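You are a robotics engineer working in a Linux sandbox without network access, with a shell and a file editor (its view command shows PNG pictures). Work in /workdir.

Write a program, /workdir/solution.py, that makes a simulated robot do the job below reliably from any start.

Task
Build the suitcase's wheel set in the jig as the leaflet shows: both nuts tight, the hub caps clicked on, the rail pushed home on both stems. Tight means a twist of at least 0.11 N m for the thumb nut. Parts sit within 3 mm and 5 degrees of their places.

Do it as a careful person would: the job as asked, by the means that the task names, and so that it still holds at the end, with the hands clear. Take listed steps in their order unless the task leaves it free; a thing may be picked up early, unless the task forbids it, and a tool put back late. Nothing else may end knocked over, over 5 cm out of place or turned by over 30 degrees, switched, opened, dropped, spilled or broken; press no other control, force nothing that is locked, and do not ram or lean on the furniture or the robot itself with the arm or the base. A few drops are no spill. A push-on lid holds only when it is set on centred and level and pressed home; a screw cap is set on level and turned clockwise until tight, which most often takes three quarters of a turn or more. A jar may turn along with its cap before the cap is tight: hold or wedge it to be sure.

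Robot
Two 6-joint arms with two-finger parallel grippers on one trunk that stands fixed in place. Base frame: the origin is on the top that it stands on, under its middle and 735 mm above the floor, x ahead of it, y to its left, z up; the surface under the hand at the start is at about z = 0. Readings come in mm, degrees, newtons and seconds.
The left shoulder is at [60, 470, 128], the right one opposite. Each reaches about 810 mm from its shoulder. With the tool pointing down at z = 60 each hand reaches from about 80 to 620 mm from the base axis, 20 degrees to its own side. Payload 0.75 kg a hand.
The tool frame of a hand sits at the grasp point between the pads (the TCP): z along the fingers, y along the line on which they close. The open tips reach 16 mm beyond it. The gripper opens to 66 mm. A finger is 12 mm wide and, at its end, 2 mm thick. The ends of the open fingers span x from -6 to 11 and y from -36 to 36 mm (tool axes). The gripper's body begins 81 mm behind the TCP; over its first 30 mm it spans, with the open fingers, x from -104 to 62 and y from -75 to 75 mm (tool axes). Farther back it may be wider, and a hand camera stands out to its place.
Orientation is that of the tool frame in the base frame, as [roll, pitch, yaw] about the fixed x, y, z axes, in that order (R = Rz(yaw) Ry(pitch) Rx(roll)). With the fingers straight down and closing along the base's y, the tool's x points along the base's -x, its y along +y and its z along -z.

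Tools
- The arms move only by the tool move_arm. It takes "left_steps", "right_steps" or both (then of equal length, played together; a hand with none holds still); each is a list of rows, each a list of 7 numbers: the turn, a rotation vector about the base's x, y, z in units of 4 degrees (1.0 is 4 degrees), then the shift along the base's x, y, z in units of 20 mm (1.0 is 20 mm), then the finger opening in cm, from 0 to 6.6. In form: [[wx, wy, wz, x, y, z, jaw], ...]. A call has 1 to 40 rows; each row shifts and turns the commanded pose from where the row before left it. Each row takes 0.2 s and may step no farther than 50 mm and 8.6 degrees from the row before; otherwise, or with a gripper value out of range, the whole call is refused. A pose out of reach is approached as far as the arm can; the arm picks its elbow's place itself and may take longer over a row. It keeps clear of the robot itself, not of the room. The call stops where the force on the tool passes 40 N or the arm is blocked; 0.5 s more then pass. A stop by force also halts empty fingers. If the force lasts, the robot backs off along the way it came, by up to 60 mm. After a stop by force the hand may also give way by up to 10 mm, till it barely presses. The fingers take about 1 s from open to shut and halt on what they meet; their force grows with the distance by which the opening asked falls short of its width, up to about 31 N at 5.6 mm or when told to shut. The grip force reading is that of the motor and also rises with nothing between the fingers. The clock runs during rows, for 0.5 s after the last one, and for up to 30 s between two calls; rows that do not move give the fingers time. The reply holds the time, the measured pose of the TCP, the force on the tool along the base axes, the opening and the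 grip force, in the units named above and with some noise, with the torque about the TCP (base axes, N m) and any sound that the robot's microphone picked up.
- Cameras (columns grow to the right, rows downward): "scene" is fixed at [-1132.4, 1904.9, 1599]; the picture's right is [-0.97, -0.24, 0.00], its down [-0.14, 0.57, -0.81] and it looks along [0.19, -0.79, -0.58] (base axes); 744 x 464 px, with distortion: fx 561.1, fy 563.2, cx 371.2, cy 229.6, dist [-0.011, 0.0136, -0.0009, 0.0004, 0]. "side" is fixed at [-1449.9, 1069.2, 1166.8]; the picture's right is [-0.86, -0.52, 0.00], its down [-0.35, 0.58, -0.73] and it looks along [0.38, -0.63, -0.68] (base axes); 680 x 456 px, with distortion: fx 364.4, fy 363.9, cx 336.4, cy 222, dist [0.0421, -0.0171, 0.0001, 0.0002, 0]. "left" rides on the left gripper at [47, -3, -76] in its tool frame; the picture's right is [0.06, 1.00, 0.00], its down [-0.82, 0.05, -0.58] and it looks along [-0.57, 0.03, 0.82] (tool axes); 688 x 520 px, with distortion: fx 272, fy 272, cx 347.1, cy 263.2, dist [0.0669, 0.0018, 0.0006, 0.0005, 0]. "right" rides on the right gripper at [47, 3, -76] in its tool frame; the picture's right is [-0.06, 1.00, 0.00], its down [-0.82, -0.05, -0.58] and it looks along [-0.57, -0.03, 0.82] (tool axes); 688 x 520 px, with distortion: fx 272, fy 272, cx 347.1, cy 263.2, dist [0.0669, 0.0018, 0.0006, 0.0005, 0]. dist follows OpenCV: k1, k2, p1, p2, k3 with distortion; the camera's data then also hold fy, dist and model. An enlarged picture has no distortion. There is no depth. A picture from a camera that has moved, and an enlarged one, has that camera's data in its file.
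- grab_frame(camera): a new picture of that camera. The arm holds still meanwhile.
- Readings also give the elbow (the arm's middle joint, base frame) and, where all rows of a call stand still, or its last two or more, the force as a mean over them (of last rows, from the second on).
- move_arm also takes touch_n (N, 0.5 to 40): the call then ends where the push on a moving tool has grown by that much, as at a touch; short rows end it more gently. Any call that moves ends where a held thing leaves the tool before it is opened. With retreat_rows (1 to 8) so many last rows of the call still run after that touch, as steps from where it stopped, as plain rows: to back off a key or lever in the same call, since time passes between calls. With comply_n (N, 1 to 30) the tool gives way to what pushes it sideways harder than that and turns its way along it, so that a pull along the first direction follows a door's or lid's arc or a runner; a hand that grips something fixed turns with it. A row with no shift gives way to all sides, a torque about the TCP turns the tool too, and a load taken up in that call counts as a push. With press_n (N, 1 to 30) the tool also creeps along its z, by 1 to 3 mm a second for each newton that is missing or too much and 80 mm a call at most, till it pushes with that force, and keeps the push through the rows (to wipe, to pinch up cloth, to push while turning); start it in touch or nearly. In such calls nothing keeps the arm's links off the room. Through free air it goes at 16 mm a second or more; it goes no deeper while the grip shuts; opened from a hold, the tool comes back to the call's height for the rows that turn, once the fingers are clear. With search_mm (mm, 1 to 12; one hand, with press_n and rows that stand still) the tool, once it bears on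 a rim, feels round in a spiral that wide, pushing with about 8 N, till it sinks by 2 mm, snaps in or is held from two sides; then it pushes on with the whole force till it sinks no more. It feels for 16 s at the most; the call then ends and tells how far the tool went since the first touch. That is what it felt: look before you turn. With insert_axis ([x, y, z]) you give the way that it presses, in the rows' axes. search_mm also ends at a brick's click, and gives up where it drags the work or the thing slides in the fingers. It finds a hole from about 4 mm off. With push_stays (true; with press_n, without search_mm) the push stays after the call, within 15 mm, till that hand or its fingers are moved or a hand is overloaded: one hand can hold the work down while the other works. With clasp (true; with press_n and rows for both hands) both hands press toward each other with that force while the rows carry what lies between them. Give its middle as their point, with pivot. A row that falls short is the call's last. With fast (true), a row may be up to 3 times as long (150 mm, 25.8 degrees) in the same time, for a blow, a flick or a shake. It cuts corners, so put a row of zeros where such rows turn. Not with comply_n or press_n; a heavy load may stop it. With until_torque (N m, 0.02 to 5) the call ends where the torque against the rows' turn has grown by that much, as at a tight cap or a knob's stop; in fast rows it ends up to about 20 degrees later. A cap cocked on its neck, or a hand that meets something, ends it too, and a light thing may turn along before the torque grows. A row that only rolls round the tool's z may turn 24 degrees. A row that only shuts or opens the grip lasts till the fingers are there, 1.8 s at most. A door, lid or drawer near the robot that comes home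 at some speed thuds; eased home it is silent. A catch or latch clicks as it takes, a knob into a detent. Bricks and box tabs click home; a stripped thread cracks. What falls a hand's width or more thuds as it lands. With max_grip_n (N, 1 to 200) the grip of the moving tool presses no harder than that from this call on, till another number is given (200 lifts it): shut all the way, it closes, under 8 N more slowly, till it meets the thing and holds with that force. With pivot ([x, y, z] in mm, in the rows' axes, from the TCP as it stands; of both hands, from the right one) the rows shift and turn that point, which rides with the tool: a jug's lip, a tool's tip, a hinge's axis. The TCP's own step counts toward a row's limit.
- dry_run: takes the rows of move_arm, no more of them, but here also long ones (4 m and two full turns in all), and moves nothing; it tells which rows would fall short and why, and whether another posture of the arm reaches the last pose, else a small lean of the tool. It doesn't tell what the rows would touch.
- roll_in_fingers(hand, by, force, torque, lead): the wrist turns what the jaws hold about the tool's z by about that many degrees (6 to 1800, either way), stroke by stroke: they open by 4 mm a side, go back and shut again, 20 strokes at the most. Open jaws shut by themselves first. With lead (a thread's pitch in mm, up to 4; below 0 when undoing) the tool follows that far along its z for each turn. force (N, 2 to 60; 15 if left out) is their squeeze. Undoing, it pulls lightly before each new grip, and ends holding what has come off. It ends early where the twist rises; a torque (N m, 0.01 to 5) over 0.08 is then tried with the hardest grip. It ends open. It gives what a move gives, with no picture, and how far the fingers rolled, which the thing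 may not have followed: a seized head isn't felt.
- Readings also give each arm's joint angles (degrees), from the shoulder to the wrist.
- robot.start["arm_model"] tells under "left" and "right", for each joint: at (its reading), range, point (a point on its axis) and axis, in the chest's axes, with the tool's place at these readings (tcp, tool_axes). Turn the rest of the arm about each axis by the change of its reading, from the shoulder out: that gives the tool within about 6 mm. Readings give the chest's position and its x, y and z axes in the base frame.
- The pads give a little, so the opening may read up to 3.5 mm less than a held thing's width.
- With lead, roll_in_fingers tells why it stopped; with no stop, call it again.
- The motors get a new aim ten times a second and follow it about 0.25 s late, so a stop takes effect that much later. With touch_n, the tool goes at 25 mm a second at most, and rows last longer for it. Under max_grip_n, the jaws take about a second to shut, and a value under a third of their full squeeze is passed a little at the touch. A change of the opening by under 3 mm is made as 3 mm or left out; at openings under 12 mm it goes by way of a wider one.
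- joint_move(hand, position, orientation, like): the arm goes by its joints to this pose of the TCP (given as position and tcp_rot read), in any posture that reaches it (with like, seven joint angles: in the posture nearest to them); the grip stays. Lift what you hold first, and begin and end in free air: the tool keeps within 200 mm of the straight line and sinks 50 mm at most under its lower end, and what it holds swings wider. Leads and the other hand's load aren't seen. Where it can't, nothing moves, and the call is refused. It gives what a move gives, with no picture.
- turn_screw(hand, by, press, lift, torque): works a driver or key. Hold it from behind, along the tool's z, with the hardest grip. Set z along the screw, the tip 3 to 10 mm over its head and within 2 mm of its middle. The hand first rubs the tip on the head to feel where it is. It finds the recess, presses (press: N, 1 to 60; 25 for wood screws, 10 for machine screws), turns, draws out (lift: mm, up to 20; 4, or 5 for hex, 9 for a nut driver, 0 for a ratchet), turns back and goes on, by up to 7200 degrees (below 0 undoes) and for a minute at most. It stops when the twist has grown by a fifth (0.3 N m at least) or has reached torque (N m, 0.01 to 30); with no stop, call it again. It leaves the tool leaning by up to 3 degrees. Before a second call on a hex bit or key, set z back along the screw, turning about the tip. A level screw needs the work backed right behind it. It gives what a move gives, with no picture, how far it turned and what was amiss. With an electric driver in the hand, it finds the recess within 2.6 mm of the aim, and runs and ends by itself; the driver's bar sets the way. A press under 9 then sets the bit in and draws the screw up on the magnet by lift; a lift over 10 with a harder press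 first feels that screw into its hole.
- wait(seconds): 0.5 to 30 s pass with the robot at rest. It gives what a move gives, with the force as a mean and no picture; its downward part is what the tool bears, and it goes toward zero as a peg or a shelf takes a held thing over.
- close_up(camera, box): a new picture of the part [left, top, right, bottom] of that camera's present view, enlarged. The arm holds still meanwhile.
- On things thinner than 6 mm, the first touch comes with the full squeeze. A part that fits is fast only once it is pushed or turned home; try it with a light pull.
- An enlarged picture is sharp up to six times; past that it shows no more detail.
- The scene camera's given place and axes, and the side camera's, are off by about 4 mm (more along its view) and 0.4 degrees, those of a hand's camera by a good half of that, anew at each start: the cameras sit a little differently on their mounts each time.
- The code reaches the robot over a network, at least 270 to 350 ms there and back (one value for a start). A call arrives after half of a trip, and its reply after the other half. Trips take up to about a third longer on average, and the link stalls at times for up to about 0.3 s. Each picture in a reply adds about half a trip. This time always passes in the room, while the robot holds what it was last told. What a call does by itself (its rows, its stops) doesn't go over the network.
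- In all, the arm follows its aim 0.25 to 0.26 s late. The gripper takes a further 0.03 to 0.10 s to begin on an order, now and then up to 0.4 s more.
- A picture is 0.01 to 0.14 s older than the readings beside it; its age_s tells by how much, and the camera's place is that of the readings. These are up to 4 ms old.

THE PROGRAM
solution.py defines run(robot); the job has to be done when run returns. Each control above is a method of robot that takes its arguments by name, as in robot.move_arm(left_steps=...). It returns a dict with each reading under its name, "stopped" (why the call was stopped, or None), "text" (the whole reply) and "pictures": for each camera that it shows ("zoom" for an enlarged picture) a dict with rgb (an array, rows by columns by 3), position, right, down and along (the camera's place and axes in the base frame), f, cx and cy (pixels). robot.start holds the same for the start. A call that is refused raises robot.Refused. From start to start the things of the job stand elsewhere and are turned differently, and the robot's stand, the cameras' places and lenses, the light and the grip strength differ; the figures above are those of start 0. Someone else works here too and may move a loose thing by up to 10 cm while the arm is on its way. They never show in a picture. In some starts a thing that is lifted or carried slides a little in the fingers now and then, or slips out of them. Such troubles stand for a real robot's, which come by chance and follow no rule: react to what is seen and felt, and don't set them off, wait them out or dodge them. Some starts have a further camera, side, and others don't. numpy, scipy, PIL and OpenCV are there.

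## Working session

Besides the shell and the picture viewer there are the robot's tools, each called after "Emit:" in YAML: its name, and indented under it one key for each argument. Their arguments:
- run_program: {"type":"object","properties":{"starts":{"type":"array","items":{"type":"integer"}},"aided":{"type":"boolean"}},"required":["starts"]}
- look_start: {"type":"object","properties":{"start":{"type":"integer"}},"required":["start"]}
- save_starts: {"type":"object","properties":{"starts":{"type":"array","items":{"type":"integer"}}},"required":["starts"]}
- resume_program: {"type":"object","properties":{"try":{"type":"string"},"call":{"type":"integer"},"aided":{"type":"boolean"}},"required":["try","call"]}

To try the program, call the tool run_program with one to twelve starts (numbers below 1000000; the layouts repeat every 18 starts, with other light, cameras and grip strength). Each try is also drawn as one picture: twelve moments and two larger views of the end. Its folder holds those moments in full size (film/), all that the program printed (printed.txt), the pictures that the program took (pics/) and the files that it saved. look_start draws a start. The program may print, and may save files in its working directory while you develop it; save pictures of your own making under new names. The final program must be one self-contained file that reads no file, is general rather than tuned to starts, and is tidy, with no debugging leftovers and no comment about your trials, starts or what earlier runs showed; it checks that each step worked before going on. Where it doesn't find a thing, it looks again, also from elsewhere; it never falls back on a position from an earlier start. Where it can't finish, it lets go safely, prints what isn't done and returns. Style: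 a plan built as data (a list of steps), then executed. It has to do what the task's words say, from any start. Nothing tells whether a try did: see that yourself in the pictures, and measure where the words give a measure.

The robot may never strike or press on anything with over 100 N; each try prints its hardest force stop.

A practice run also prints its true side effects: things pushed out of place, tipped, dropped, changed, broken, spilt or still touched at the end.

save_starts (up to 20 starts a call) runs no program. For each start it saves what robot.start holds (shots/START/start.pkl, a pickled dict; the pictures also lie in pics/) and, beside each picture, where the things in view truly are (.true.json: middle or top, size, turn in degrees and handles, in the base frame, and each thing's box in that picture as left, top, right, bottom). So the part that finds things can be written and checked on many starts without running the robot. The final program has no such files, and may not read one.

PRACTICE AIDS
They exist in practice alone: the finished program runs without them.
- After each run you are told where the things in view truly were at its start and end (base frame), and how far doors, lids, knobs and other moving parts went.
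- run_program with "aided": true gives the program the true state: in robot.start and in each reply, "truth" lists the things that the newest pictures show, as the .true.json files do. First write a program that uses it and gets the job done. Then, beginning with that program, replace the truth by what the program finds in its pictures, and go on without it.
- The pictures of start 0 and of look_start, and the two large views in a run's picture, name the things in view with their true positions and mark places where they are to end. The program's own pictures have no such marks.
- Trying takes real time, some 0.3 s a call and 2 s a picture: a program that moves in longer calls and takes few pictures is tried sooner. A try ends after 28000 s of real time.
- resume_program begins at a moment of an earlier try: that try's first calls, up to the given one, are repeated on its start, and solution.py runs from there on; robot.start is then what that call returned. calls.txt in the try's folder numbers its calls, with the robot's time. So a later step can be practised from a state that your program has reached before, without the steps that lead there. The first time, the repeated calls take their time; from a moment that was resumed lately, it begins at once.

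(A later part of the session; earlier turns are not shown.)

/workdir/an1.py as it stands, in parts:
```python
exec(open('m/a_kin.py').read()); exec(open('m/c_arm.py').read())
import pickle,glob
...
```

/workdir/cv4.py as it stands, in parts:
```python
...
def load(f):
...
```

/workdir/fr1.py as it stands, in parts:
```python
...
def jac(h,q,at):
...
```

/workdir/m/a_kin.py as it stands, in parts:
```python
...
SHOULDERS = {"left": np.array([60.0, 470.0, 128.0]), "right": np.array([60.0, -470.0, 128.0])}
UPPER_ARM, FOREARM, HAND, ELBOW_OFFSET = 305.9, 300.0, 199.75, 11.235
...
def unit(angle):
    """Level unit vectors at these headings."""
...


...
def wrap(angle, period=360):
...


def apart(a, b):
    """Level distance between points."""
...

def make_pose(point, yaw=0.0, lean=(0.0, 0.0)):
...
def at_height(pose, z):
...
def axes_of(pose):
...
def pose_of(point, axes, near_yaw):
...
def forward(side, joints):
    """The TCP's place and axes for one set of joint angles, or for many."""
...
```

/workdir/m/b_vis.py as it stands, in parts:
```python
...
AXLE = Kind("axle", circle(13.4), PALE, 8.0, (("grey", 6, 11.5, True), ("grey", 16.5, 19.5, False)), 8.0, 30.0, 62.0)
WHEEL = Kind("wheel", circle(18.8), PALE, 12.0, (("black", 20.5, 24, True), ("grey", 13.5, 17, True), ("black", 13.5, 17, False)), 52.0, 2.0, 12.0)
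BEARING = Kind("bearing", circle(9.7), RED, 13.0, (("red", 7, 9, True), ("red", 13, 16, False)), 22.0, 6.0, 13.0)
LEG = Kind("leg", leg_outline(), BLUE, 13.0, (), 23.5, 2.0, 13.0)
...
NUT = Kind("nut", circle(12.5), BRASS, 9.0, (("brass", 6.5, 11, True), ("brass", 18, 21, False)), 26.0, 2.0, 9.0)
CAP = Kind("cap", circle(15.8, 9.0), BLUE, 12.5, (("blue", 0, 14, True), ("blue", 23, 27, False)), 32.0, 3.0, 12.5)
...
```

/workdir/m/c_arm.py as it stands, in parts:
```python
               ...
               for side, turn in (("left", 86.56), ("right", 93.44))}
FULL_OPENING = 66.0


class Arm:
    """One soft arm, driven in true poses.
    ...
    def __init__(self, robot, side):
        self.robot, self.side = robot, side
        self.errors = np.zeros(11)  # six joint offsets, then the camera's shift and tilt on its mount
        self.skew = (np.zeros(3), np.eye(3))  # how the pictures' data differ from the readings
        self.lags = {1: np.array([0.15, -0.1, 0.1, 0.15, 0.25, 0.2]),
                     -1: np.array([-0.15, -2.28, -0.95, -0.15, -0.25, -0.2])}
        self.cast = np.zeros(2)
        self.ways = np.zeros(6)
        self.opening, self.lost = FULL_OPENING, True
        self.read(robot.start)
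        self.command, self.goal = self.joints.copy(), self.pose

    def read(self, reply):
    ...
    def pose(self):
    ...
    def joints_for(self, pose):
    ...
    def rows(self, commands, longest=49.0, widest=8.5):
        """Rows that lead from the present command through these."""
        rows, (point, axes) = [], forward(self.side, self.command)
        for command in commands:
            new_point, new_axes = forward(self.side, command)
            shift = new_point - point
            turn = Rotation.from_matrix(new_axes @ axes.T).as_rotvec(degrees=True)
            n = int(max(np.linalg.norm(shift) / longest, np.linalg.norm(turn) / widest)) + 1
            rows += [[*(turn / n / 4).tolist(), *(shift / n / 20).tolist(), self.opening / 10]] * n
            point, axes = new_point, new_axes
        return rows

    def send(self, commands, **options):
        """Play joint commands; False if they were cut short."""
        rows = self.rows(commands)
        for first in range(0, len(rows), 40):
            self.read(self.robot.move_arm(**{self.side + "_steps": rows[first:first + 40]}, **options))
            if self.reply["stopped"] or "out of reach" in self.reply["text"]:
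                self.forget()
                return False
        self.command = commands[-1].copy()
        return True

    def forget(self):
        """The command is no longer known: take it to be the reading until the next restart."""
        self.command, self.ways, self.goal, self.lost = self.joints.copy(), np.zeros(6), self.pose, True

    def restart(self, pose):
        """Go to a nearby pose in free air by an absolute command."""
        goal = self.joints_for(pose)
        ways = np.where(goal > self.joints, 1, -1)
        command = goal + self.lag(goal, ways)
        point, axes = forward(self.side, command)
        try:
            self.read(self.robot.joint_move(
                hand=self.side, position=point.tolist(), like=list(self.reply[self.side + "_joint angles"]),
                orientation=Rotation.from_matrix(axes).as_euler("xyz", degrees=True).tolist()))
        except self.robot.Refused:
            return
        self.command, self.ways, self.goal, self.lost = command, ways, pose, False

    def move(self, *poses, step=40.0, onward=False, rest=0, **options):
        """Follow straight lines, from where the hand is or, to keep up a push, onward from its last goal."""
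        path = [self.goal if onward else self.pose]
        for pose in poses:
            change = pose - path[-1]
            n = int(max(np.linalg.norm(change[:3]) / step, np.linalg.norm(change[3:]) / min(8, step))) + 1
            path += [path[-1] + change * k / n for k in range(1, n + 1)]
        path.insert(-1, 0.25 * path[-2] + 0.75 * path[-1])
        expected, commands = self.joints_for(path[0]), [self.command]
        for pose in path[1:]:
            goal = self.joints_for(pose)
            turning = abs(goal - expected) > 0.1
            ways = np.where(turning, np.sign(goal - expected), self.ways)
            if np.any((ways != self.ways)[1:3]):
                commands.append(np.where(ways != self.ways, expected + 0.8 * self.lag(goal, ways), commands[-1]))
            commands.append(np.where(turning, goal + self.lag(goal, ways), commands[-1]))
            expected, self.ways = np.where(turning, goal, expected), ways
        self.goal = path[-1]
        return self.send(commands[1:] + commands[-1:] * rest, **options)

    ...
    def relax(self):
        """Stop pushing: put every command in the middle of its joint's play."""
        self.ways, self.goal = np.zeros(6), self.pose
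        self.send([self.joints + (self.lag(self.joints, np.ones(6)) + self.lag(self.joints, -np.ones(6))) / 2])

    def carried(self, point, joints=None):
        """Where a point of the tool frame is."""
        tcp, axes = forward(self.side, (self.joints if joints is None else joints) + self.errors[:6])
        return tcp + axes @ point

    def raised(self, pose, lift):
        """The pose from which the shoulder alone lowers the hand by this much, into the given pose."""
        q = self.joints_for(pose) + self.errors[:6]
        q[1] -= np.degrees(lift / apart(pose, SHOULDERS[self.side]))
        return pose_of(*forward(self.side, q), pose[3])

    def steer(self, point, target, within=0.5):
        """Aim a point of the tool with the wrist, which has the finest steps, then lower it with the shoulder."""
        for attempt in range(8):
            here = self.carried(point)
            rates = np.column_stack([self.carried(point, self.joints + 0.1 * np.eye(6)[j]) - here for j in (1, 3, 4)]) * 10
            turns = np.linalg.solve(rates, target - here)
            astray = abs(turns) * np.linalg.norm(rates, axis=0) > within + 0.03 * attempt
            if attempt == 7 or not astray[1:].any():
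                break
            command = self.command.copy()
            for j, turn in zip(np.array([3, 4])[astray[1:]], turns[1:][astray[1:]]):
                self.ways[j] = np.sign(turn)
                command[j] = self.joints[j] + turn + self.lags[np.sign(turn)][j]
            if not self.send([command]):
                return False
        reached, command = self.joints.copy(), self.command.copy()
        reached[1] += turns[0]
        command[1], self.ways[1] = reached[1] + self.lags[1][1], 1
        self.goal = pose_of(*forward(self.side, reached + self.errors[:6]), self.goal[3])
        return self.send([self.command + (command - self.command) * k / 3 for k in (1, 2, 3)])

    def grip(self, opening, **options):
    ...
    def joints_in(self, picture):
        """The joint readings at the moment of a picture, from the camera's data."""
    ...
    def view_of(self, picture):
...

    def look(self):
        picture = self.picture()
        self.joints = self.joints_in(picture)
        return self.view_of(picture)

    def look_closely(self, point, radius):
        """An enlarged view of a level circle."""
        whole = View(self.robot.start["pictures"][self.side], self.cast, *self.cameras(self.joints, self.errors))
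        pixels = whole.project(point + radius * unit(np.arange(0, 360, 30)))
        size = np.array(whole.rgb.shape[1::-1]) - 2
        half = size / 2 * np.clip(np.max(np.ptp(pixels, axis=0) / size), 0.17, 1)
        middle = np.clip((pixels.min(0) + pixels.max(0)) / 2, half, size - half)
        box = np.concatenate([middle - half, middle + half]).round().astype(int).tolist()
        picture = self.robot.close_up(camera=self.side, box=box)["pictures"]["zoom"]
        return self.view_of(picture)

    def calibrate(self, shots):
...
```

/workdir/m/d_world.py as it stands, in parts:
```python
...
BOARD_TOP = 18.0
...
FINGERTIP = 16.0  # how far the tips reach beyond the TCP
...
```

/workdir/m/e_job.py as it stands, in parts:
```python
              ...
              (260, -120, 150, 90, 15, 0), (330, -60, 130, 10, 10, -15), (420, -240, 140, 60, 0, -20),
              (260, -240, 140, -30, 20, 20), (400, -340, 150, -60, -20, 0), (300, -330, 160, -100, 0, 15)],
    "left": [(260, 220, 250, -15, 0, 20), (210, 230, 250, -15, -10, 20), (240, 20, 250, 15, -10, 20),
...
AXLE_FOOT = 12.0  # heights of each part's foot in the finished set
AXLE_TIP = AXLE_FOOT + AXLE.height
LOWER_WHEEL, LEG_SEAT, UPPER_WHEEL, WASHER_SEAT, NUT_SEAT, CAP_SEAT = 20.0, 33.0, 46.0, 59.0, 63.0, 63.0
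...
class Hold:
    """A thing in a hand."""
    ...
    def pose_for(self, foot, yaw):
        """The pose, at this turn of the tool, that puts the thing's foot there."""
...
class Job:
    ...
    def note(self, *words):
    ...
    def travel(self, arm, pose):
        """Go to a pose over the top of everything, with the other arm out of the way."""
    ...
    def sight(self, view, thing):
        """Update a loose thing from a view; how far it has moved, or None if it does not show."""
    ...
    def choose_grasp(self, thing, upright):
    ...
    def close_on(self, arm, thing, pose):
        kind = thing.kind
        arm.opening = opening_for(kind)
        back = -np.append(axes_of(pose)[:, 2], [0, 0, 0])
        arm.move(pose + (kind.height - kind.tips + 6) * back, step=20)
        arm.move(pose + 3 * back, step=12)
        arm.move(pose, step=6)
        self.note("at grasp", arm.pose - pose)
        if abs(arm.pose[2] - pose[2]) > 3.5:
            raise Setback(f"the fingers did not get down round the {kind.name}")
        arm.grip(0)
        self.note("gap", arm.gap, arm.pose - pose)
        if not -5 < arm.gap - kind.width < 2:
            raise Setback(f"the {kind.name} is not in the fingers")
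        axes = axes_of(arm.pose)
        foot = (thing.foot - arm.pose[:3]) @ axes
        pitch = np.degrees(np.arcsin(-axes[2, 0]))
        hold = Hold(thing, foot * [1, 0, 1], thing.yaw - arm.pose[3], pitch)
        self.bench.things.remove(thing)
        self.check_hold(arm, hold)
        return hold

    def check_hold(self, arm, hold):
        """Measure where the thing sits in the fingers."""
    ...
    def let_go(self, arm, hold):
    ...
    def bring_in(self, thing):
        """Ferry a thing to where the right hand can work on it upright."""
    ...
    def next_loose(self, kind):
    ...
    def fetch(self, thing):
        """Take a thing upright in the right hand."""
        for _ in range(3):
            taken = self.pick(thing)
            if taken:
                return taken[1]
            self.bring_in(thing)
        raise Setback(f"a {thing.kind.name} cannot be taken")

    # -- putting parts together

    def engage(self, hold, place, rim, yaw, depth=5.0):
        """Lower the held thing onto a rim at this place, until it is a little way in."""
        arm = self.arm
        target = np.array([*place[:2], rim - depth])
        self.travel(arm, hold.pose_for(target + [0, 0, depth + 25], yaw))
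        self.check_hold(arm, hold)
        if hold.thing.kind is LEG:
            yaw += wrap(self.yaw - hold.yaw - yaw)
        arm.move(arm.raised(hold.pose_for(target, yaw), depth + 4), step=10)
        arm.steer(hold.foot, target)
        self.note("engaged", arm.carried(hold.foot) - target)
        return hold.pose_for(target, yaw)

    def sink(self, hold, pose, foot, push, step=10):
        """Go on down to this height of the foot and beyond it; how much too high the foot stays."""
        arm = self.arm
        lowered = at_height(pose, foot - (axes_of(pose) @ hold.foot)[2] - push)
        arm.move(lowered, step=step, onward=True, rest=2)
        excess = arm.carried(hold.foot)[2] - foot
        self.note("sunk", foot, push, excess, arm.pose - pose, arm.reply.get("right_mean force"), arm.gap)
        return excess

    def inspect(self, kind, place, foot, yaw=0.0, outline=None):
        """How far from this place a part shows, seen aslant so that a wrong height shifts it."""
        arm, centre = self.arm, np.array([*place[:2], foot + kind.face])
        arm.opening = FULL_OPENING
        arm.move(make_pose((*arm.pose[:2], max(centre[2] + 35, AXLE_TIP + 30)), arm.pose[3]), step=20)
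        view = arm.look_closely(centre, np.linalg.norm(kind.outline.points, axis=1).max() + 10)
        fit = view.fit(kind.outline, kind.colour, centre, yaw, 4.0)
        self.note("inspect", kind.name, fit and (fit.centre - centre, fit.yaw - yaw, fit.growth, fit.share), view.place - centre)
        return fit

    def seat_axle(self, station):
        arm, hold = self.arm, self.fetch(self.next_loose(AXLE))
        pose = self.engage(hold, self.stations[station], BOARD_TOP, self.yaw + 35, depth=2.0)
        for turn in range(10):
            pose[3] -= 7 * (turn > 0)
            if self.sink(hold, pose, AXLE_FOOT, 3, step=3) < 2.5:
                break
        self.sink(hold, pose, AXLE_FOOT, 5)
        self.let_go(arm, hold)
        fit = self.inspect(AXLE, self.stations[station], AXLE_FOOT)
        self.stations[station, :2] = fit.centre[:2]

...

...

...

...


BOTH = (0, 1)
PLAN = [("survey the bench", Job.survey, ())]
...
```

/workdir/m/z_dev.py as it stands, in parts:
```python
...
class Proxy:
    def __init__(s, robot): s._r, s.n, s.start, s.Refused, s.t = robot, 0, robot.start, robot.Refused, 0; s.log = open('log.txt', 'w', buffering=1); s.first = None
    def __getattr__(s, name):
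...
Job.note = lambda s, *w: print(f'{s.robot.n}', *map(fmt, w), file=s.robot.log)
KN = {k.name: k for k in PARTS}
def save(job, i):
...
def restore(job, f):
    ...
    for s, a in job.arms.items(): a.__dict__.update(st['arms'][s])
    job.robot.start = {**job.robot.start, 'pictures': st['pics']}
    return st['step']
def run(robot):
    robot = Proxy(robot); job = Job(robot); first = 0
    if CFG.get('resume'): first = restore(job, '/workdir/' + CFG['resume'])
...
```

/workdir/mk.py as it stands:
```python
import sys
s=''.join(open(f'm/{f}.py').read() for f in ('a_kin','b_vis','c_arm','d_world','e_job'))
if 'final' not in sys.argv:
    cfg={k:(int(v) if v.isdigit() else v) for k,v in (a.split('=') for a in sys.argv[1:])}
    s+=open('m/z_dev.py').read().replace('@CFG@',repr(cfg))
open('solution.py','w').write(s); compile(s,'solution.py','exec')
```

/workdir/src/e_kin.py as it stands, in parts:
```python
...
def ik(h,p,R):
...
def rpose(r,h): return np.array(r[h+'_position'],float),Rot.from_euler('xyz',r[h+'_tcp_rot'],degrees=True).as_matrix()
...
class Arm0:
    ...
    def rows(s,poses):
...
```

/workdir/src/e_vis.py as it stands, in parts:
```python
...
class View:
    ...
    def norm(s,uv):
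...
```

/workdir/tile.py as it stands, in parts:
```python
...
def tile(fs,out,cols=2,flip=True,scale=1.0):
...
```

View /workdir/v/a.png

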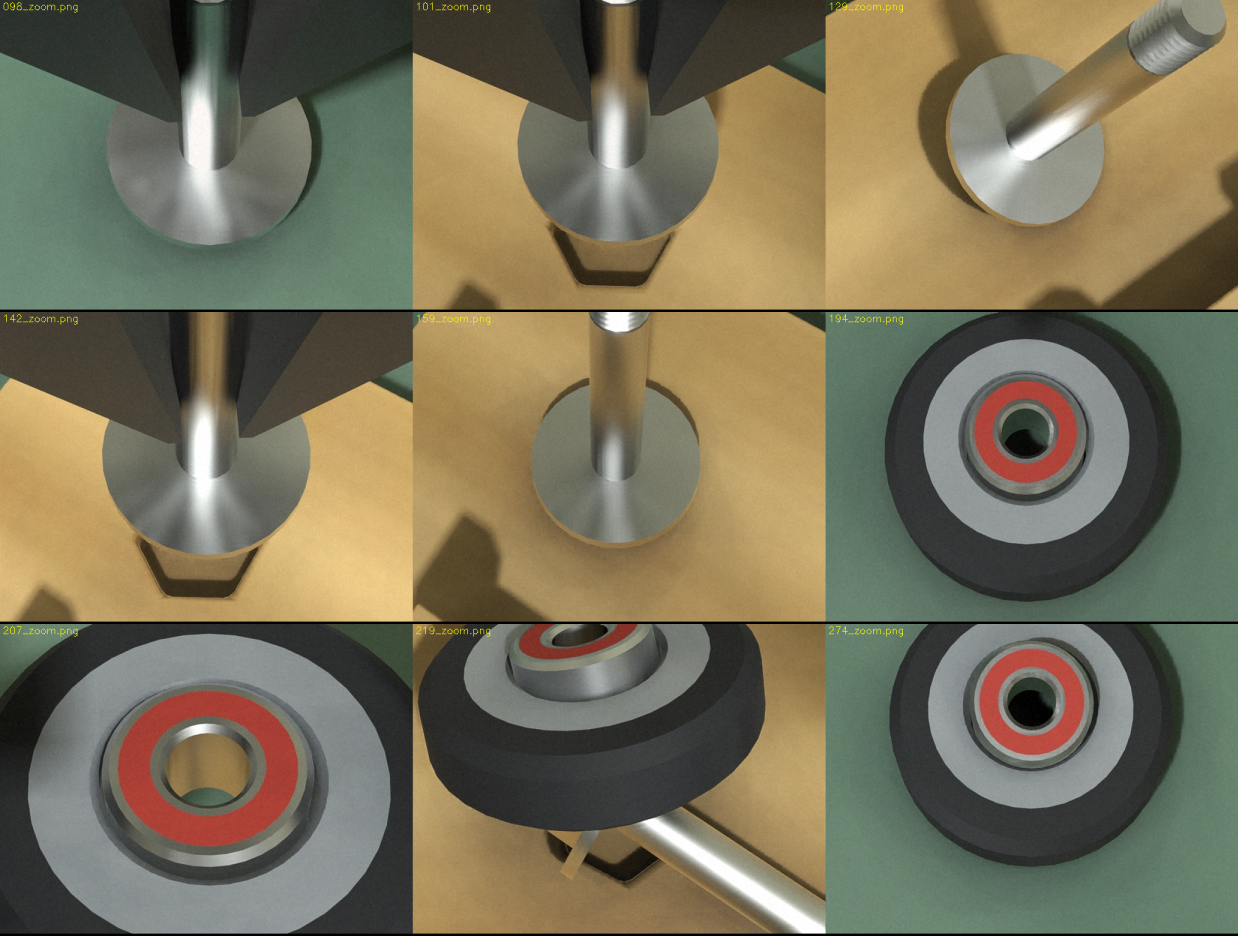

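```bash
cd /workdir; ls v x runs; cat fr1.py | head -30; cat lay.py; cat runs/013_start0/printed.txt | head; python -c "
import json; d=json.load(open('shots/0/pics/000_scene.true.json')); print(json.dumps(d)[:2500])"
```

```text
runs:
002_start1
003_start0
004_start0
005_start0
006_start0
007_start0
007_start1
007_start9
008_start0
008_start9
009_start0
010_start0
010_start105
010_start21
010_start42
010_start64
010_start85
011_start0
012_start1
013_start0

v:
a.png
b.png
c.png
finger.png

x:
s1.py
s2.py
import sys; exec(open('src/e_kin.py').read())
def jac(h,q,at):
    R1=rz(q[0]); S=shoulder(h); e=S+R1@ry(q[1]+A2)[:,2]*L1; R3=R1@ry(q[1]+q[2]); w=e+R3[:,2]*L2; R4=R3@rz(q[3]); R=R4@ry(q[4]); p=w+R[:,2]*at
    ax=[np.array([0,0,1.]),R1[:,1],R1[:,1],R3[:,2],R4[:,1],R[:,2]]; pt=[S,S,e,w,w,w]
    return np.array([np.concatenate([np.cross(a,p-o)/1000,a]) for a,o in zip(ax,pt)]).T
LL=pickle.load(open('runs/008_start9/log.pkl','rb'))
for e in LL:
    h=e['h']; d=np.linalg.norm(rpose(e['r'],h)[0]-e['cmd'][0])
    if e['r']['stopped'] or (d>25 and e['tag']=='far'): print(h,e['tag'],e['cmd'][0],e['r'][h+'_position'],e['r']['stopped'],[l for l in e['r']['text'].split('\n') if ':' not in l or len(l)>90], e['r']['left_position'])
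for run in sys.argv[1:]:
  LL=pickle.load(open(run+'/log.pkl','rb'))
  for h in ('right','left'):
    L=[e for e in LL if e['h']==h]; rows=[]; prev=None
    for e in L:
        q=ik(h,*rpose(e['r'],h)); qc=ik(h,*e['cmd']); r=e['r']
        if q is None or qc is None: continue
        w=np.concatenate([r.get(h+'_mean force',r[h+'_contact_force']),r[h+'_wrist_torque']])
        if e['tag']=='mv' and abs(qc-q).max()<3: rows.append((q,qc-q,np.sign(q-prev),jac(h,q,0).T@w,jac(h,q,200).T@(w*[1,1,1,0,0,0])))
        prev=q
    if len(rows)<8: continue
    Q,E,S,T,T2=map(np.array,zip(*rows)); print(run,h,len(Q))
    s2=np.sin(np.radians(Q[:,1]+A2)); st=np.sin(np.radians(Q[:,1]+Q[:,2]+Q[:,4]))
    for j in range(6):
        g={1:s2,2:st,4:st}.get(j,0*s2); out=''
        for TT in (T,T2):
            A2_=np.column_stack([np.ones(len(Q)),g,E[:,j]]); y=np.linalg.lstsq(A2_,TT[:,j],rcond=None)[0]
            out+=f' | c0,cg {y[:2]} kp {-y[2]*57.3:.1f} rms {(A2_@y-TT[:,j]).std():.3f} of {TT[:,j].std():.3f}'
        print('  j',j+1,out)
import json,glob,numpy as np,cv2
def things(s):
    T={}
    for f in glob.glob(f'shots/{s}/pics/*.true.json'):
        d=json.load(open(f)); x=d if isinstance(d,list) else d.get('things',d)
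        for t in x:
            if 'centre' in t: T[(t['name'],*t['centre'][:2])]=t
    return list(T.values())
if __name__=='__main__':
  ims=[]
  COL={'wheel axle':(200,200,200),'wheel bearing':(0,0,255),'suitcase wheel':(0,0,0),'castor leg':(255,0,0),'wheel washer':(255,255,255),'castor rail':(40,40,40),'thumb nut':(0,200,255),'hub cap':(160,0,0)}
  for s in range(18):
    sc=0.4; im=np.full((330,380,3),(110,150,110),np.uint8)
    px=lambda x,y:(int((330-y)*sc),int((750-x)*sc))
    for sy in (470,-470): cv2.circle(im,px(60,sy),int(590*sc),(0,255,255),1)
    T=things(s); n={}
    for t in T:
        c=t['centre']; col=COL.get(t['name'],(200,0,200)); n[t['name']]=n.get(t['name'],0)+1
        if abs(t['size'][0]-t['size'][1])<2: cv2.circle(im,px(*c[:2]),int(t['size'][0]/2*sc),col,-1)
        else:
            a=np.radians(t['yaw']); u=np.array([np.cos(a),np.sin(a)]); v=np.array([-u[1],u[0]])
            P=[px(*(np.array(c[:2])+i*u*t['size'][0]/2+j*v*t['size'][1]/2)) for i,j in((1,1),(1,-1),(-1,-1),(-1,1))]
            cv2.fillPoly(im,[np.array(P)],col) if t['name'] in COL else cv2.polylines(im,[np.array(P)],True,col)
    cv2.putText(im,f'{s} n={sum(v for k,v in n.items() if k in COL)}',(4,16),0,0.5,(255,255,255)); im[:,-1]=0; im[-1]=0; ims.append(im)
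    print(s,[k for k in n if k not in COL])
  cv2.imwrite('v/a.png',np.vstack([np.hstack(ims[i:i+5]+[ims[0]*0]*(5-len(ims[i:i+5]))) for i in range(0,18,5)]))
FAILED 7 leg 1 Setback('the fingers did not get down round the leg')
{"time_s": 0.0, "things": [{"name": "wheel axle", "centre": [218.0, -242.0, 31.0], "size": [27.0, 26.0, 62.0], "yaw": -92.0, "tilt": 0, "foot_top_z": [0.0, 62.0], "box": [211, 195, 216, 207]}, {"name": "wheel bearing", "centre": [515.0, 189.0, 7.0], "size": [22.0, 22.0, 13.0], "yaw": -99.0, "tilt": 0, "foot_top_z": [0.0, 13.0], "box": [110, 244, 115, 249]}, {"name": "suitcase wheel", "centre": [609.0, 58.0, 6.0], "size": [52.0, 52.0, 12.0], "yaw": 13.0, "tilt": 0, "foot_top_z": [0.0, 12.0], "box": [106, 224, 118, 232]}, {"name": "wheel bearing", "centre": [273.0, 148.0, 7.0], "size": [22.0, 22.0, 13.0], "yaw": -6.0, "tilt": 0, "foot_top_z": [0.0, 13.0]}, {"name": "suitcase wheel", "centre": [147.0, -38.0, 6.0], "size": [52.0, 52.0, 12.0], "yaw": -86.0, "tilt": 0, "foot_top_z": [0.0, 12.0], "box": [202, 225, 213, 234]}, {"name": "castor leg", "centre": [363.0, 32.0, 7.0], "size": [37.0, 89.0, 13.0], "yaw": -95.0, "tilt": 0, "foot_top_z": [0.0, 13.0], "box": [158, 228, 169, 234]}, {"name": "wheel washer", "centre": [428.0, -366.0, 20.0], "size": [31.0, 31.0, 4.0], "yaw": -103.0, "tilt": 0, "foot_top_z": [18.0, 22.0]}, {"name": "wheel axle", "centre": [541.0, -476.0, 31.0], "size": [27.0, 26.0, 62.0], "yaw": 143.0, "tilt": 0, "foot_top_z": [0.0, 62.0], "box": [177, 165, 181, 176]}, {"name": "wheel bearing", "centre": [455.0, -194.0, 7.0], "size": [22.0, 22.0, 13.0], "yaw": 115.0, "tilt": 0, "foot_top_z": [0.0, 13.0]}, {"name": "suitcase wheel", "centre": [227.0, 38.0, 6.0], "size": [52.0, 52.0, 12.0], "yaw": 140.0, "tilt": 0, "foot_top_z": [0.0, 12.0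], "box": [179, 232, 190, 240]}, {"name": "suitcase wheel", "centre": [467.0, -89.0, 6.0], "size": [52.0, 52.0, 12.0], "yaw": -60.0, "tilt": 0, "foot_top_z": [0.0, 12.0], "box": [155, 211, 159, 218]}, {"name": "castor leg", "centre": [127.0, 65.0, 7.0], "size": [37.0, 89.0, 13.0], "yaw": 6.0, "tilt": 0, "foot_top_z": [0.0, 13.0], "box": [198, 236, 205, 249]}, {"name": "wheel washer", "centre": [414.0, -426.0, 20.0], "size": [31.0, 31.0, 4.0], "yaw": -103.0, "tilt": 0, "foot_top_z": [18.0, 22.0]}, {"name": "castor rail", "centre": [110.0, -256.0, 22.0], "size": [200.0, 22.0, 43.0], "yaw": 77.0, "tilt": 0, "foot_top_z": [0.0, 43.0], "box": [219, 190, 247, 217]}, {"name": "thumb nut", "centre": [302.0, -342.0, 5.0], "size": [26.0, 26.0, 9.0], "yaw": 116.0, "tilt": 0, "foot_top_z": [0.0, 9.0]}, {"name": "hub cap", "centre": [467.0, -493.0, 6.0], "size": [32.0, 32.0, 12.0], "yaw": 48.0, "tilt": 0, "foot_top_z": [0.0, 1
```

```bash
cd /workdir; ls runs/002_start1/pics runs/003_start0/pics runs/004_start0/pics| grep zoom.png | tr '\n' ' '; ls runs/00[2-6]*/*.png; cat > fr5.py <<'E'
import sys; exec(open('src/e_kin.py').read())
exec(open('fr1.py').read().split('LL=pickle')[0].split('\n',1)[1])
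h='right'
L=pickle.load(open('runs/009_start0/log.pkl','rb'))
dp=np.zeros(3); dR=np.eye(3); rows=[]
for e in L:
    r=e['r']; p,R=rpose(r,h); q=ik(h,p,R); pc,Rc=e['cmd']
    qc=ik(h,pc+dp,Rc@dR); w=np.concatenate([r.get(h+'_mean force',r[h+'_contact_force']),r[h+'_wrist_torque']])
    if e['tag'] not in('sweep','jm','side5','up','above') and not r['stopped'] and h+'_mean force' in r: rows.append((q,qc-q,w,e['tag']))
    if r['stopped']: dp=p-pc; dR=Rc.T@R
print(len(rows))
for mode in ('pos','full'):
    A=[];b=[]
    for q,e,w,t in rows:
        J=jac(h,q,200)
        M=np.linalg.pinv(J[:3].T) if mode=='pos' else np.linalg.inv(J.T)[:3]
        A.append(np.column_stack([-M*e,np.eye(3)])); b.append(w[:3])
    A=np.vstack(A); b=np.concatenate(b); x=np.linalg.lstsq(A,b,rcond=None)[0]
    print(mode,(x[:6]*57.3).round(0),x[6:].round(1),(A@x-b).std())
E
python fr5.py
```

```text
003_zoom.png 004_zoom.png 003_zoom.png 004_zoom.png 005_zoom.png 006_zoom.png 007_zoom.png 009_zoom.png 010_zoom.png 011_zoom.png runs/003_start0/film.png
runs/004_start0/film.png
runs/005_start0/film.png
runs/006_start0/film.png
33
pos [151. 195. 330.  92. 155.  -0.] [1.2 0.7 3.7] 1.957539300831544
full [201. 164. 247. 923.  84.  32.] [0.9 1.5 4.2] 3.419464999327209
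```

```bash
cd /workdir; grep -n -E "wait|dry" runs/013_start0/calls.txt | head -20; grep "^==" runs/013_start0/log.txt; wc -l runs/013_start0/calls.txt; ls runs/00[2-4]*/pics/*zoom.png
```

```text
71:71 154.1 s wait
106:106 210.5 s wait
133:133 249.7 s wait
134:134 250.0 s dry_run
143:143 261.5 s dry_run
165:165 295.4 s wait
166:166 295.9 s dry_run
188:188 327.4 s wait
189:189 327.8 s dry_run
204:204 352.5 s dry_run
212:212 361.8 s dry_run
239:239 400.1 s wait
240:240 400.5 s dry_run
243:243 402.8 s dry_run
264:264 435.2 s wait
265:265 435.6 s dry_run
== 0 survey the bench (call 0, t 0, cpu 1)
== 1 axle 1 in its pocket (call 71, t 154, cpu 45)
== 2 axle 2 in its pocket (call 106, t 210, cpu 45)
== 3 bearing 1 in its wheel (call 133, t 250, cpu 46)
== 4 lower wheel 1 (call 165, t 295, cpu 46)
== 5 bearing 2 in its wheel (call 188, t 327, cpu 46)
== 6 lower wheel 2 (call 239, t 400, cpu 47)
== 7 leg 1 (call 264, t 435, cpu 48)
271 runs/013_start0/calls.txt
runs/003_start0/pics/003_zoom.png
runs/003_start0/pics/004_zoom.png
runs/004_start0/pics/003_zoom.png
runs/004_start0/pics/004_zoom.png
runs/004_start0/pics/005_zoom.png
runs/004_start0/pics/006_zoom.png
runs/004_start0/pics/007_zoom.png
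runs/004_start0/pics/009_zoom.png
runs/004_start0/pics/010_zoom.png
runs/004_start0/pics/011_zoom.png
```

```bash
cd /workdir; rm -f v/a.png; python -c "
from tile import tile
tile(['runs/004_start0/pics/%s_zoom.png'%n for n in ['003','004','005','006']],'v/a.png',2,scale=0.9)"
```

```text
(no output)
```

View /workdir/v/a.png

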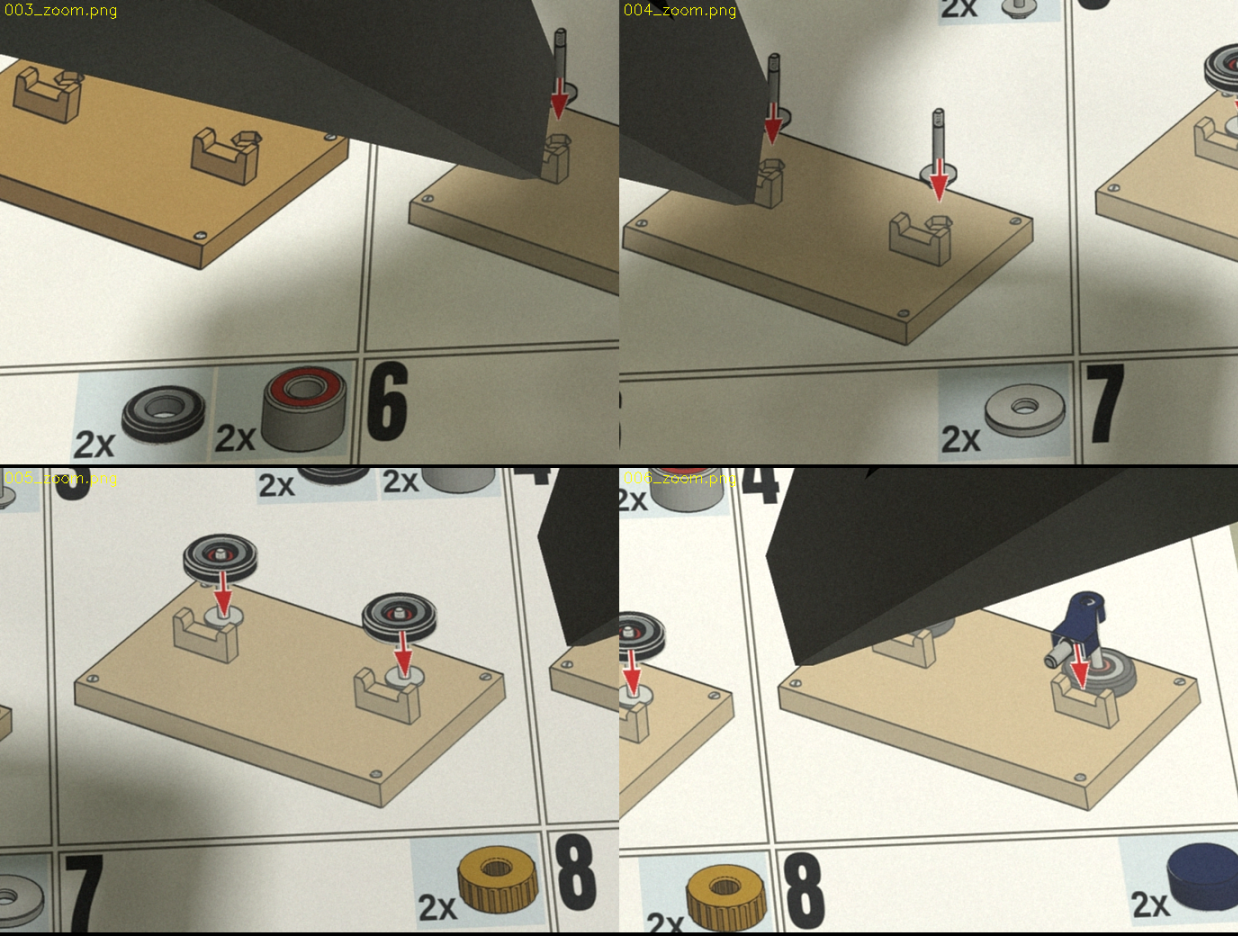

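```bash
cd /workdir; rm -f v/a.png; python -c "
from tile import tile
import cv2
im=cv2.imread('runs/004_start0/pics/005_zoom.png')[::-1,::-1]
c=cv2.resize(im[50:230,190:520],None,fx=2.08,fy=2.08,interpolation=cv2.INTER_CUBIC)[::-1,::-1]
tile([c]+['runs/004_start0/pics/%s_zoom.png'%n for n in ['007','009','010']],'v/a.png',2,scale=0.9)"
```

```text
(no output)
```

View /workdir/v/a.png

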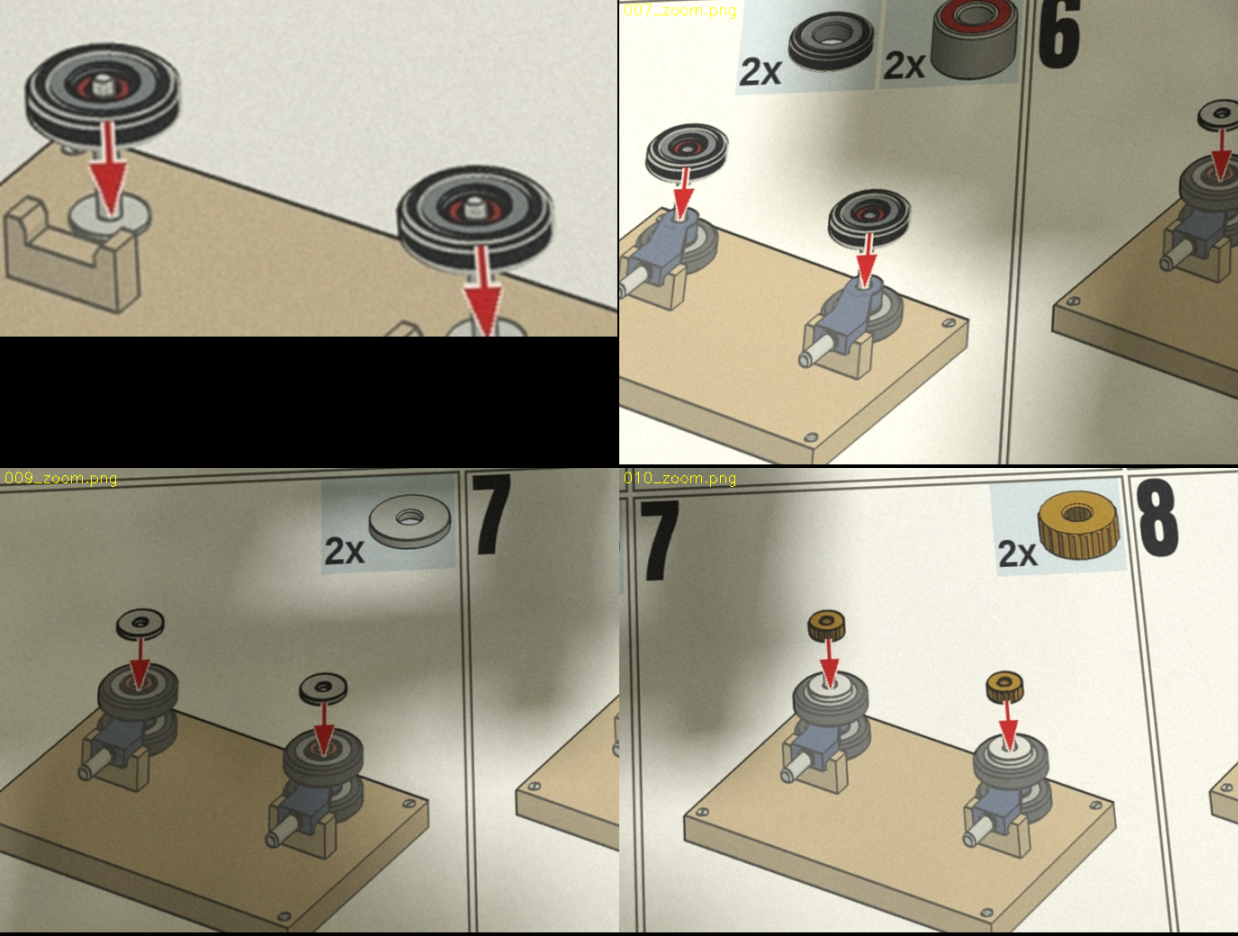

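```bash
cd /workdir; python - <<'E'
import re
s=open('m/c_arm.py').read()
s=s.replace('''        self.ways = np.zeros(6)
        self.opening, self.lost = FULL_OPENING, True
        self.read(robot.start)
        self.command, self.goal = self.joints.copy(), self.pose
''','''        self.opening = FULL_OPENING
        self.read(robot.start)
        self.forget()
''')
s=s.replace("rows, (point, axes) = [], forward(self.side, self.command)","rows, (point, axes) = [], forward(self.side, self.sent)")
s=s.replace('''        rows = self.rows(commands)
        for first in''','''        rows = self.rows(np.array(commands) + self.push)
        for first in''')
s=s.replace('''        self.command = commands[-1].copy()
        return True
''','''        self.command, self.sent = commands[-1].copy(), commands[-1] + self.push
        return True
''')
s=s.replace('''        self.command, self.ways, self.goal, self.lost = self.joints.copy(), np.zeros(6), self.pose, True
''','''        self.command, self.sent, self.goal = self.joints.copy(), self.joints.copy(), self.pose
        self.ways, self.push, self.lost = np.zeros(6), np.zeros(6), True
''')
s=s.replace('''        self.command, self.ways, self.goal, self.lost = command, ways, pose, False
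''','''        self.command, self.sent, self.goal = command, command, pose
        self.ways, self.push, self.lost = ways, np.zeros(6), False
''')
s=s.replace('''        path = [self.goal if onward else self.pose]
''','''        path, self.push = [self.goal if onward else self.pose], self.push * onward
''')
s=s.replace('''        self.ways, self.goal = np.zeros(6), self.pose
        self.send([self.joints +''','''        self.ways, self.push, self.goal = np.zeros(6), np.zeros(6), self.pose
        self.send([self.joints +''')
s=s.replace('''    def carried(self''','''    def press(self, force, rows=4):
        """Bear down with about this force. Only the shoulder and the elbow are wound up, so the hand stays upright."""
        reach = apart(self.pose, SHOULDERS[self.side])
        overhang = reach - UPPER_ARM * np.sin(np.radians(self.joints[1] + ELBOW_OFFSET))
        push = np.array([0, force * reach, max(force * overhang - ELBOW_FRICTION, 0), 0, 0, 0]) / STIFFNESS
        change, self.push = push - self.push, push
        return self.send([self.command - change * k / rows for k in range(rows - 1, -1, -1)] + [self.command] * 2)

    def stir(self, radius, twist=0.0, laps=1):
        """Swing the tool's tip round in circles with the wrist, while the tool twists by an angle and back."""
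        phases = np.linspace(0, 1, 12 * laps + 1)
        swing = (np.degrees(radius / HAND) + 0.2 * (radius > 0)) * np.minimum(1, 6 * laps * np.minimum(phases, 1 - phases))
        turns = np.zeros((len(phases), 6))
        turns[:, 3], turns[:, 4] = swing * np.cos(2 * np.pi * laps * phases), swing * np.sin(2 * np.pi * laps * phases)
        turns[:, 5] = twist * np.minimum(1, np.minimum(1.3 * phases, 4.5 * (1 - phases)))
        return self.send(self.command + turns)

    def carried(self''')
s=s.replace('''FULL_OPENING = 66.0
''','''FULL_OPENING = 66.0
STIFFNESS, ELBOW_FRICTION = np.array([2600, 3000, 5000, 1000, 1000, 300]), 3000.0  # N mm a degree, N mm
''')
s=s.replace('''    def look(self):
        picture = self.picture()
        self.joints = self.joints_in(picture)
        return self.view_of(picture)
''','''    def look(self, picture=None):
        picture = picture or self.picture()
        self.joints = self.joints_in(picture)
        return self.view_of(picture)
''')
s=s.replace('''        picture = self.robot.close_up(camera=self.side, box=box)["pictures"]["zoom"]
        return self.view_of(picture)
''','''        return self.look(self.robot.close_up(camera=self.side, box=box)["pictures"]["zoom"])
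''')
open('m/c_arm.py','w').write(s)

s=open('m/e_job.py').read()
a=s.index('    # -- putting parts together'); b=s.index('BOTH = (0, 1)')
new='''    # -- putting parts together

    def height_of(self, hold):
        return self.arm.carried(hold.foot)[2]

    def engage(self, hold, place, rim, yaw, depth=4.0):
        """Lower the held thing onto a rim at this place, until it is a little way in."""
        arm = self.arm
        target = np.array([*place[:2], rim - depth])
        self.travel(arm, hold.pose_for(target + [0, 0, depth + 25], yaw))
        self.check_hold(arm, hold)
        if hold.thing.kind is LEG:
            yaw += wrap(self.yaw - hold.yaw - yaw)
        arm.approach(hold.pose_for(target, yaw), hold.foot, depth + 4)
        self.note("engaged", arm.carried(hold.foot) - target)

    def sink(self, hold, foot, force=0.0, step=5.0):
        """Go straight on down to this height of the foot and bear on it; how much too high the foot stays."""
        arm = self.arm
        arm.move(at_height(arm.goal, foot - (axes_of(arm.goal) @ hold.foot)[2]), step=step, onward=True)
        if force:
            arm.press(force)
        self.feel("sunk", hold, foot)
        return self.height_of(hold) - foot

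    def feel(self, what, hold, foot):
        arm = self.arm
        self.note(what, foot, "excess", self.height_of(hold) - foot, "off", (arm.pose - arm.goal)[[0, 1, 3, 4, 5]], "e", arm.sent - arm.joints,
                  np.array(arm.reply.get("right_mean force", arm.reply["right_contact_force"])).round(), arm.gap)

    def inspect(self, kind, place, foot, yaw=0.0):
        """Where a part's foot is, from two views; None if it does not show."""
        arm, centre = self.arm, np.array([*place[:2], foot + kind.face])
        arm.opening = FULL_OPENING
        above = make_pose((*place[:2], centre[2] + 30), arm.pose[3])
        if apart(place, self.stations).min() < 10:
            above[2] = max(above[2], AXLE_TIP + FINGERTIP + 10)
        arm.move(at_height(arm.pose, above[2]), step=15)
        system, sums, fits = np.zeros((3, 3)), np.zeros(3), []
        for shift in (-10, 38):
            arm.move(above + [*shift * unit(above[3]), 0, 0, 0], step=25)
            view = arm.look_closely(centre, np.linalg.norm(kind.outline.points, axis=1).max() + 10)
            fit = view.fit(kind.outline, kind.colour, centre, yaw, 4.0)
            self.note("view", kind.name, fit and (fit.centre - centre, fit.yaw - yaw, fit.growth, fit.share))
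            if fit is None or fit.share < 0.3:
                return None
            ray = (fit.centre - view.place) / np.linalg.norm(fit.centre - view.place)
            across = np.eye(3) - np.outer(ray, ray)
            system, sums = system + across, sums + across @ view.place
        fit.centre = np.linalg.solve(system, sums) - [0, 0, kind.face]
        self.note("inspect", kind.name, fit.centre - [*place[:2], foot])
        return fit

    def seat_axle(self, station):
        arm, hold = self.arm, self.fetch(self.next_loose(AXLE))
        self.engage(hold, self.stations[station], BOARD_TOP, self.yaw + 30, depth=2.0)
        self.sink(hold, AXLE_FOOT + 2.5, 4)
        for radius in (0, 1, 2):
            if self.height_of(hold) < AXLE_FOOT + 2.5:
                break
            arm.stir(radius, 66, 3)
            self.feel("stirred", hold, AXLE_FOOT)
        self.let_go(arm, hold)
        fit = self.inspect(AXLE, self.stations[station], AXLE_FOOT)
        self.stations[station, :2] = fit.centre[:2]

    def press_bearing(self):
        arm, wheel = self.arm, self.next_loose(WHEEL)
        if self.choose_grasp(wheel, True)[0] is None:
            self.bring_in(wheel)
        hold = self.fetch(self.next_loose(BEARING))
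        yaw = self.choose_grasp(wheel, True)[1][0]
        self.travel(arm, make_pose(wheel.foot + [0, 0, 95], yaw))
        self.sight(arm.look(), wheel)
        self.engage(hold, wheel.foot, WHEEL.height, yaw, depth=3.0)
        self.sink(hold, 7, 8)
        wheel.foot[:2] = arm.carried(hold.foot)[:2]
        self.let_go(arm, hold)
        arm.move(make_pose(wheel.foot + [0, 0, 48], yaw), step=10)
        arm.grip(13)
        tips = Hold(None, np.array([0, 0, FINGERTIP]), 0, 0)
        arm.approach(tips.pose_for(wheel.foot + [0, 0, 17], yaw), tips.foot, 8)
        for force in (5, 10, 15, 20, 25, 30):
            arm.press(force)
            self.feel(f"pressed {force}", tips, BEARING.height)
        arm.relax()
        arm.move(make_pose(wheel.foot + [0, 0, 45], yaw), step=10)
        wheel.fitted = True
        self.inspect(BEARING, wheel.foot, 0)

    def slide_on(self, kind, station, seat):
        arm, hold = self.arm, self.fetch(self.next_loose(kind))
        yaw = self.yaw
        if kind is LEG:
            yaw = 40 + wrap(self.yaw - hold.yaw - 40)
        self.engage(hold, self.stations[station], AXLE_TIP, yaw)
        for foot in np.append(np.arange(AXLE_TIP - 8, seat + 4, -12), seat):
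            if self.sink(hold, foot) > 4:
                arm.stir(1.5, 0, 2)
                self.feel("stirred", hold, foot)
        self.let_go(arm, hold)
        self.inspect(BEARING if kind is WHEEL else kind, self.stations[station], seat, self.yaw)

    def screw_nut(self, station):
        arm, hold = self.arm, self.fetch(self.next_loose(NUT))
        self.engage(hold, self.stations[station], AXLE_TIP, self.yaw + 40, depth=2.0)
        self.sink(hold, AXLE_TIP - 2, 4)
        for _ in range(4):
            arm.read(self.robot.roll_in_fingers(hand="right", by=1800, force=15, torque=0.2, lead=1.25))
            self.note("rolled", arm.pose, arm.gap)
            if "twist" in arm.reply["text"]:
                break
        arm.forget()
        arm.opening = arm.gap
        self.inspect(NUT, self.stations[station], NUT_SEAT)

    def click_cap(self, station):
        arm, hold = self.arm, self.fetch(self.next_loose(CAP))
        self.engage(hold, self.stations[station], NUT_SEAT + NUT.height, self.yaw, depth=3.0)
        self.sink(hold, CAP_SEAT + 2)
        for force in (5, 10, 15, 20, 25, 30):
            arm.press(force)
            self.feel(f"pressed {force}", hold, CAP_SEAT)
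        self.let_go(arm, hold)
        self.inspect(CAP, self.stations[station], CAP_SEAT)


'''
s=s[:a]+new+s[b:]
s=s.replace('''        arm.move(pose + (kind.height - kind.tips + 6) * back, step=20)
        arm.move(pose + 3 * back, step=12)
        arm.move(pose, step=6)
        self.note("at grasp", arm.pose - pose)
        if abs(arm.pose[2] - pose[2]) > 3.5:
''','''        arm.move(pose + max(kind.height - kind.tips + 6, 12) * back, step=20)
        arm.approach(pose, np.array([0, 0, FINGERTIP]), 5)
        self.note("at grasp", arm.pose - pose)
        if arm.pose[2] - pose[2] > 3.5:
''')
s=s.replace('''(260, -240, 140, -30, 20, 20), (400, -340, 150, -60, -20, 0), (300, -330, 160, -100, 0, 15)],''','''(260, -240, 140, -30, 20, 20), (400, -340, 150, -60, -20, 0), (300, -330, 160, -100, 0, 15),
              (400, -280, 120, 0, 0, 0), (400, -110, 120, 0, 0, 0), (330, -220, 260, 0, -20, -20), (250, -20, 110, 60, 0, 0)],''')
open('m/e_job.py','w').write(s)

s=open('m/c_arm.py').read()
a=s.index('    def raised(self'); b=s.index('        for attempt in range(8):')
s=s[:a]+'''    def approach(self, pose, point, lift, within=0.5):
        """Set a point of the tool down where it is in this pose.

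        The hand stops a little short, the wrist, which has the finest steps, takes aim,
        and the shoulder alone lowers it the rest of the way.
        """
        target, raised = pose[:3] + axes_of(pose) @ point, self.joints_for(pose) + self.errors[:6]
        raised[1] -= np.degrees(lift / apart(pose, SHOULDERS[self.side]))
        if not self.move(pose_of(*forward(self.side, raised), pose[3]), step=10):
            return False
'''+s[b:]
open('m/c_arm.py','w').write(s)

s=open('m/z_dev.py').read()
s=s.replace('''            return r
        return call''','''            if r.get('truth') and name == 'close_up' and s.job:
                p = s.job.arm.pose; T = r['truth']; T = T.get('things', T) if isinstance(T, dict) else T
                print('    truth', *[f"{t['name'].split()[-1]}{[round(x) for x in t['centre']]}z{t['foot_top_z']}t{t['tilt']}".replace(' ', '') for t in T if 'centre' in t and t['name'].split()[-1] in KN and apart(t['centre'], p) < 70], file=s.log)
            return r
        return call''').replace("s.first = None","s.job = None")
s=s.replace("job = Job(robot); first = 0","job = robot.job = Job(robot); first = 0")
s=s.replace("KN = {k.name",'''_send = Arm.send
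def send(s, commands, **o):
    before = s.joints.copy(); ok = _send(s, commands, **o)
    if ok: print(s.side, s.robot.n, *np.round([*before, *s.joints, *s.sent, *s.ways, s.push[1]], 3), file=open('moves.txt', 'a'))
    return ok
Arm.send = send
KN = {k.name''')
s=s.replace("    job.robot.start = {**","    for a in job.arms.values(): a.sent = st['arms'][a.side].get('sent', a.command)\n    job.robot.start = {**")
open('m/z_dev.py','w').write(s)
E
python mk.py last=19
```

```text
(no output)
```

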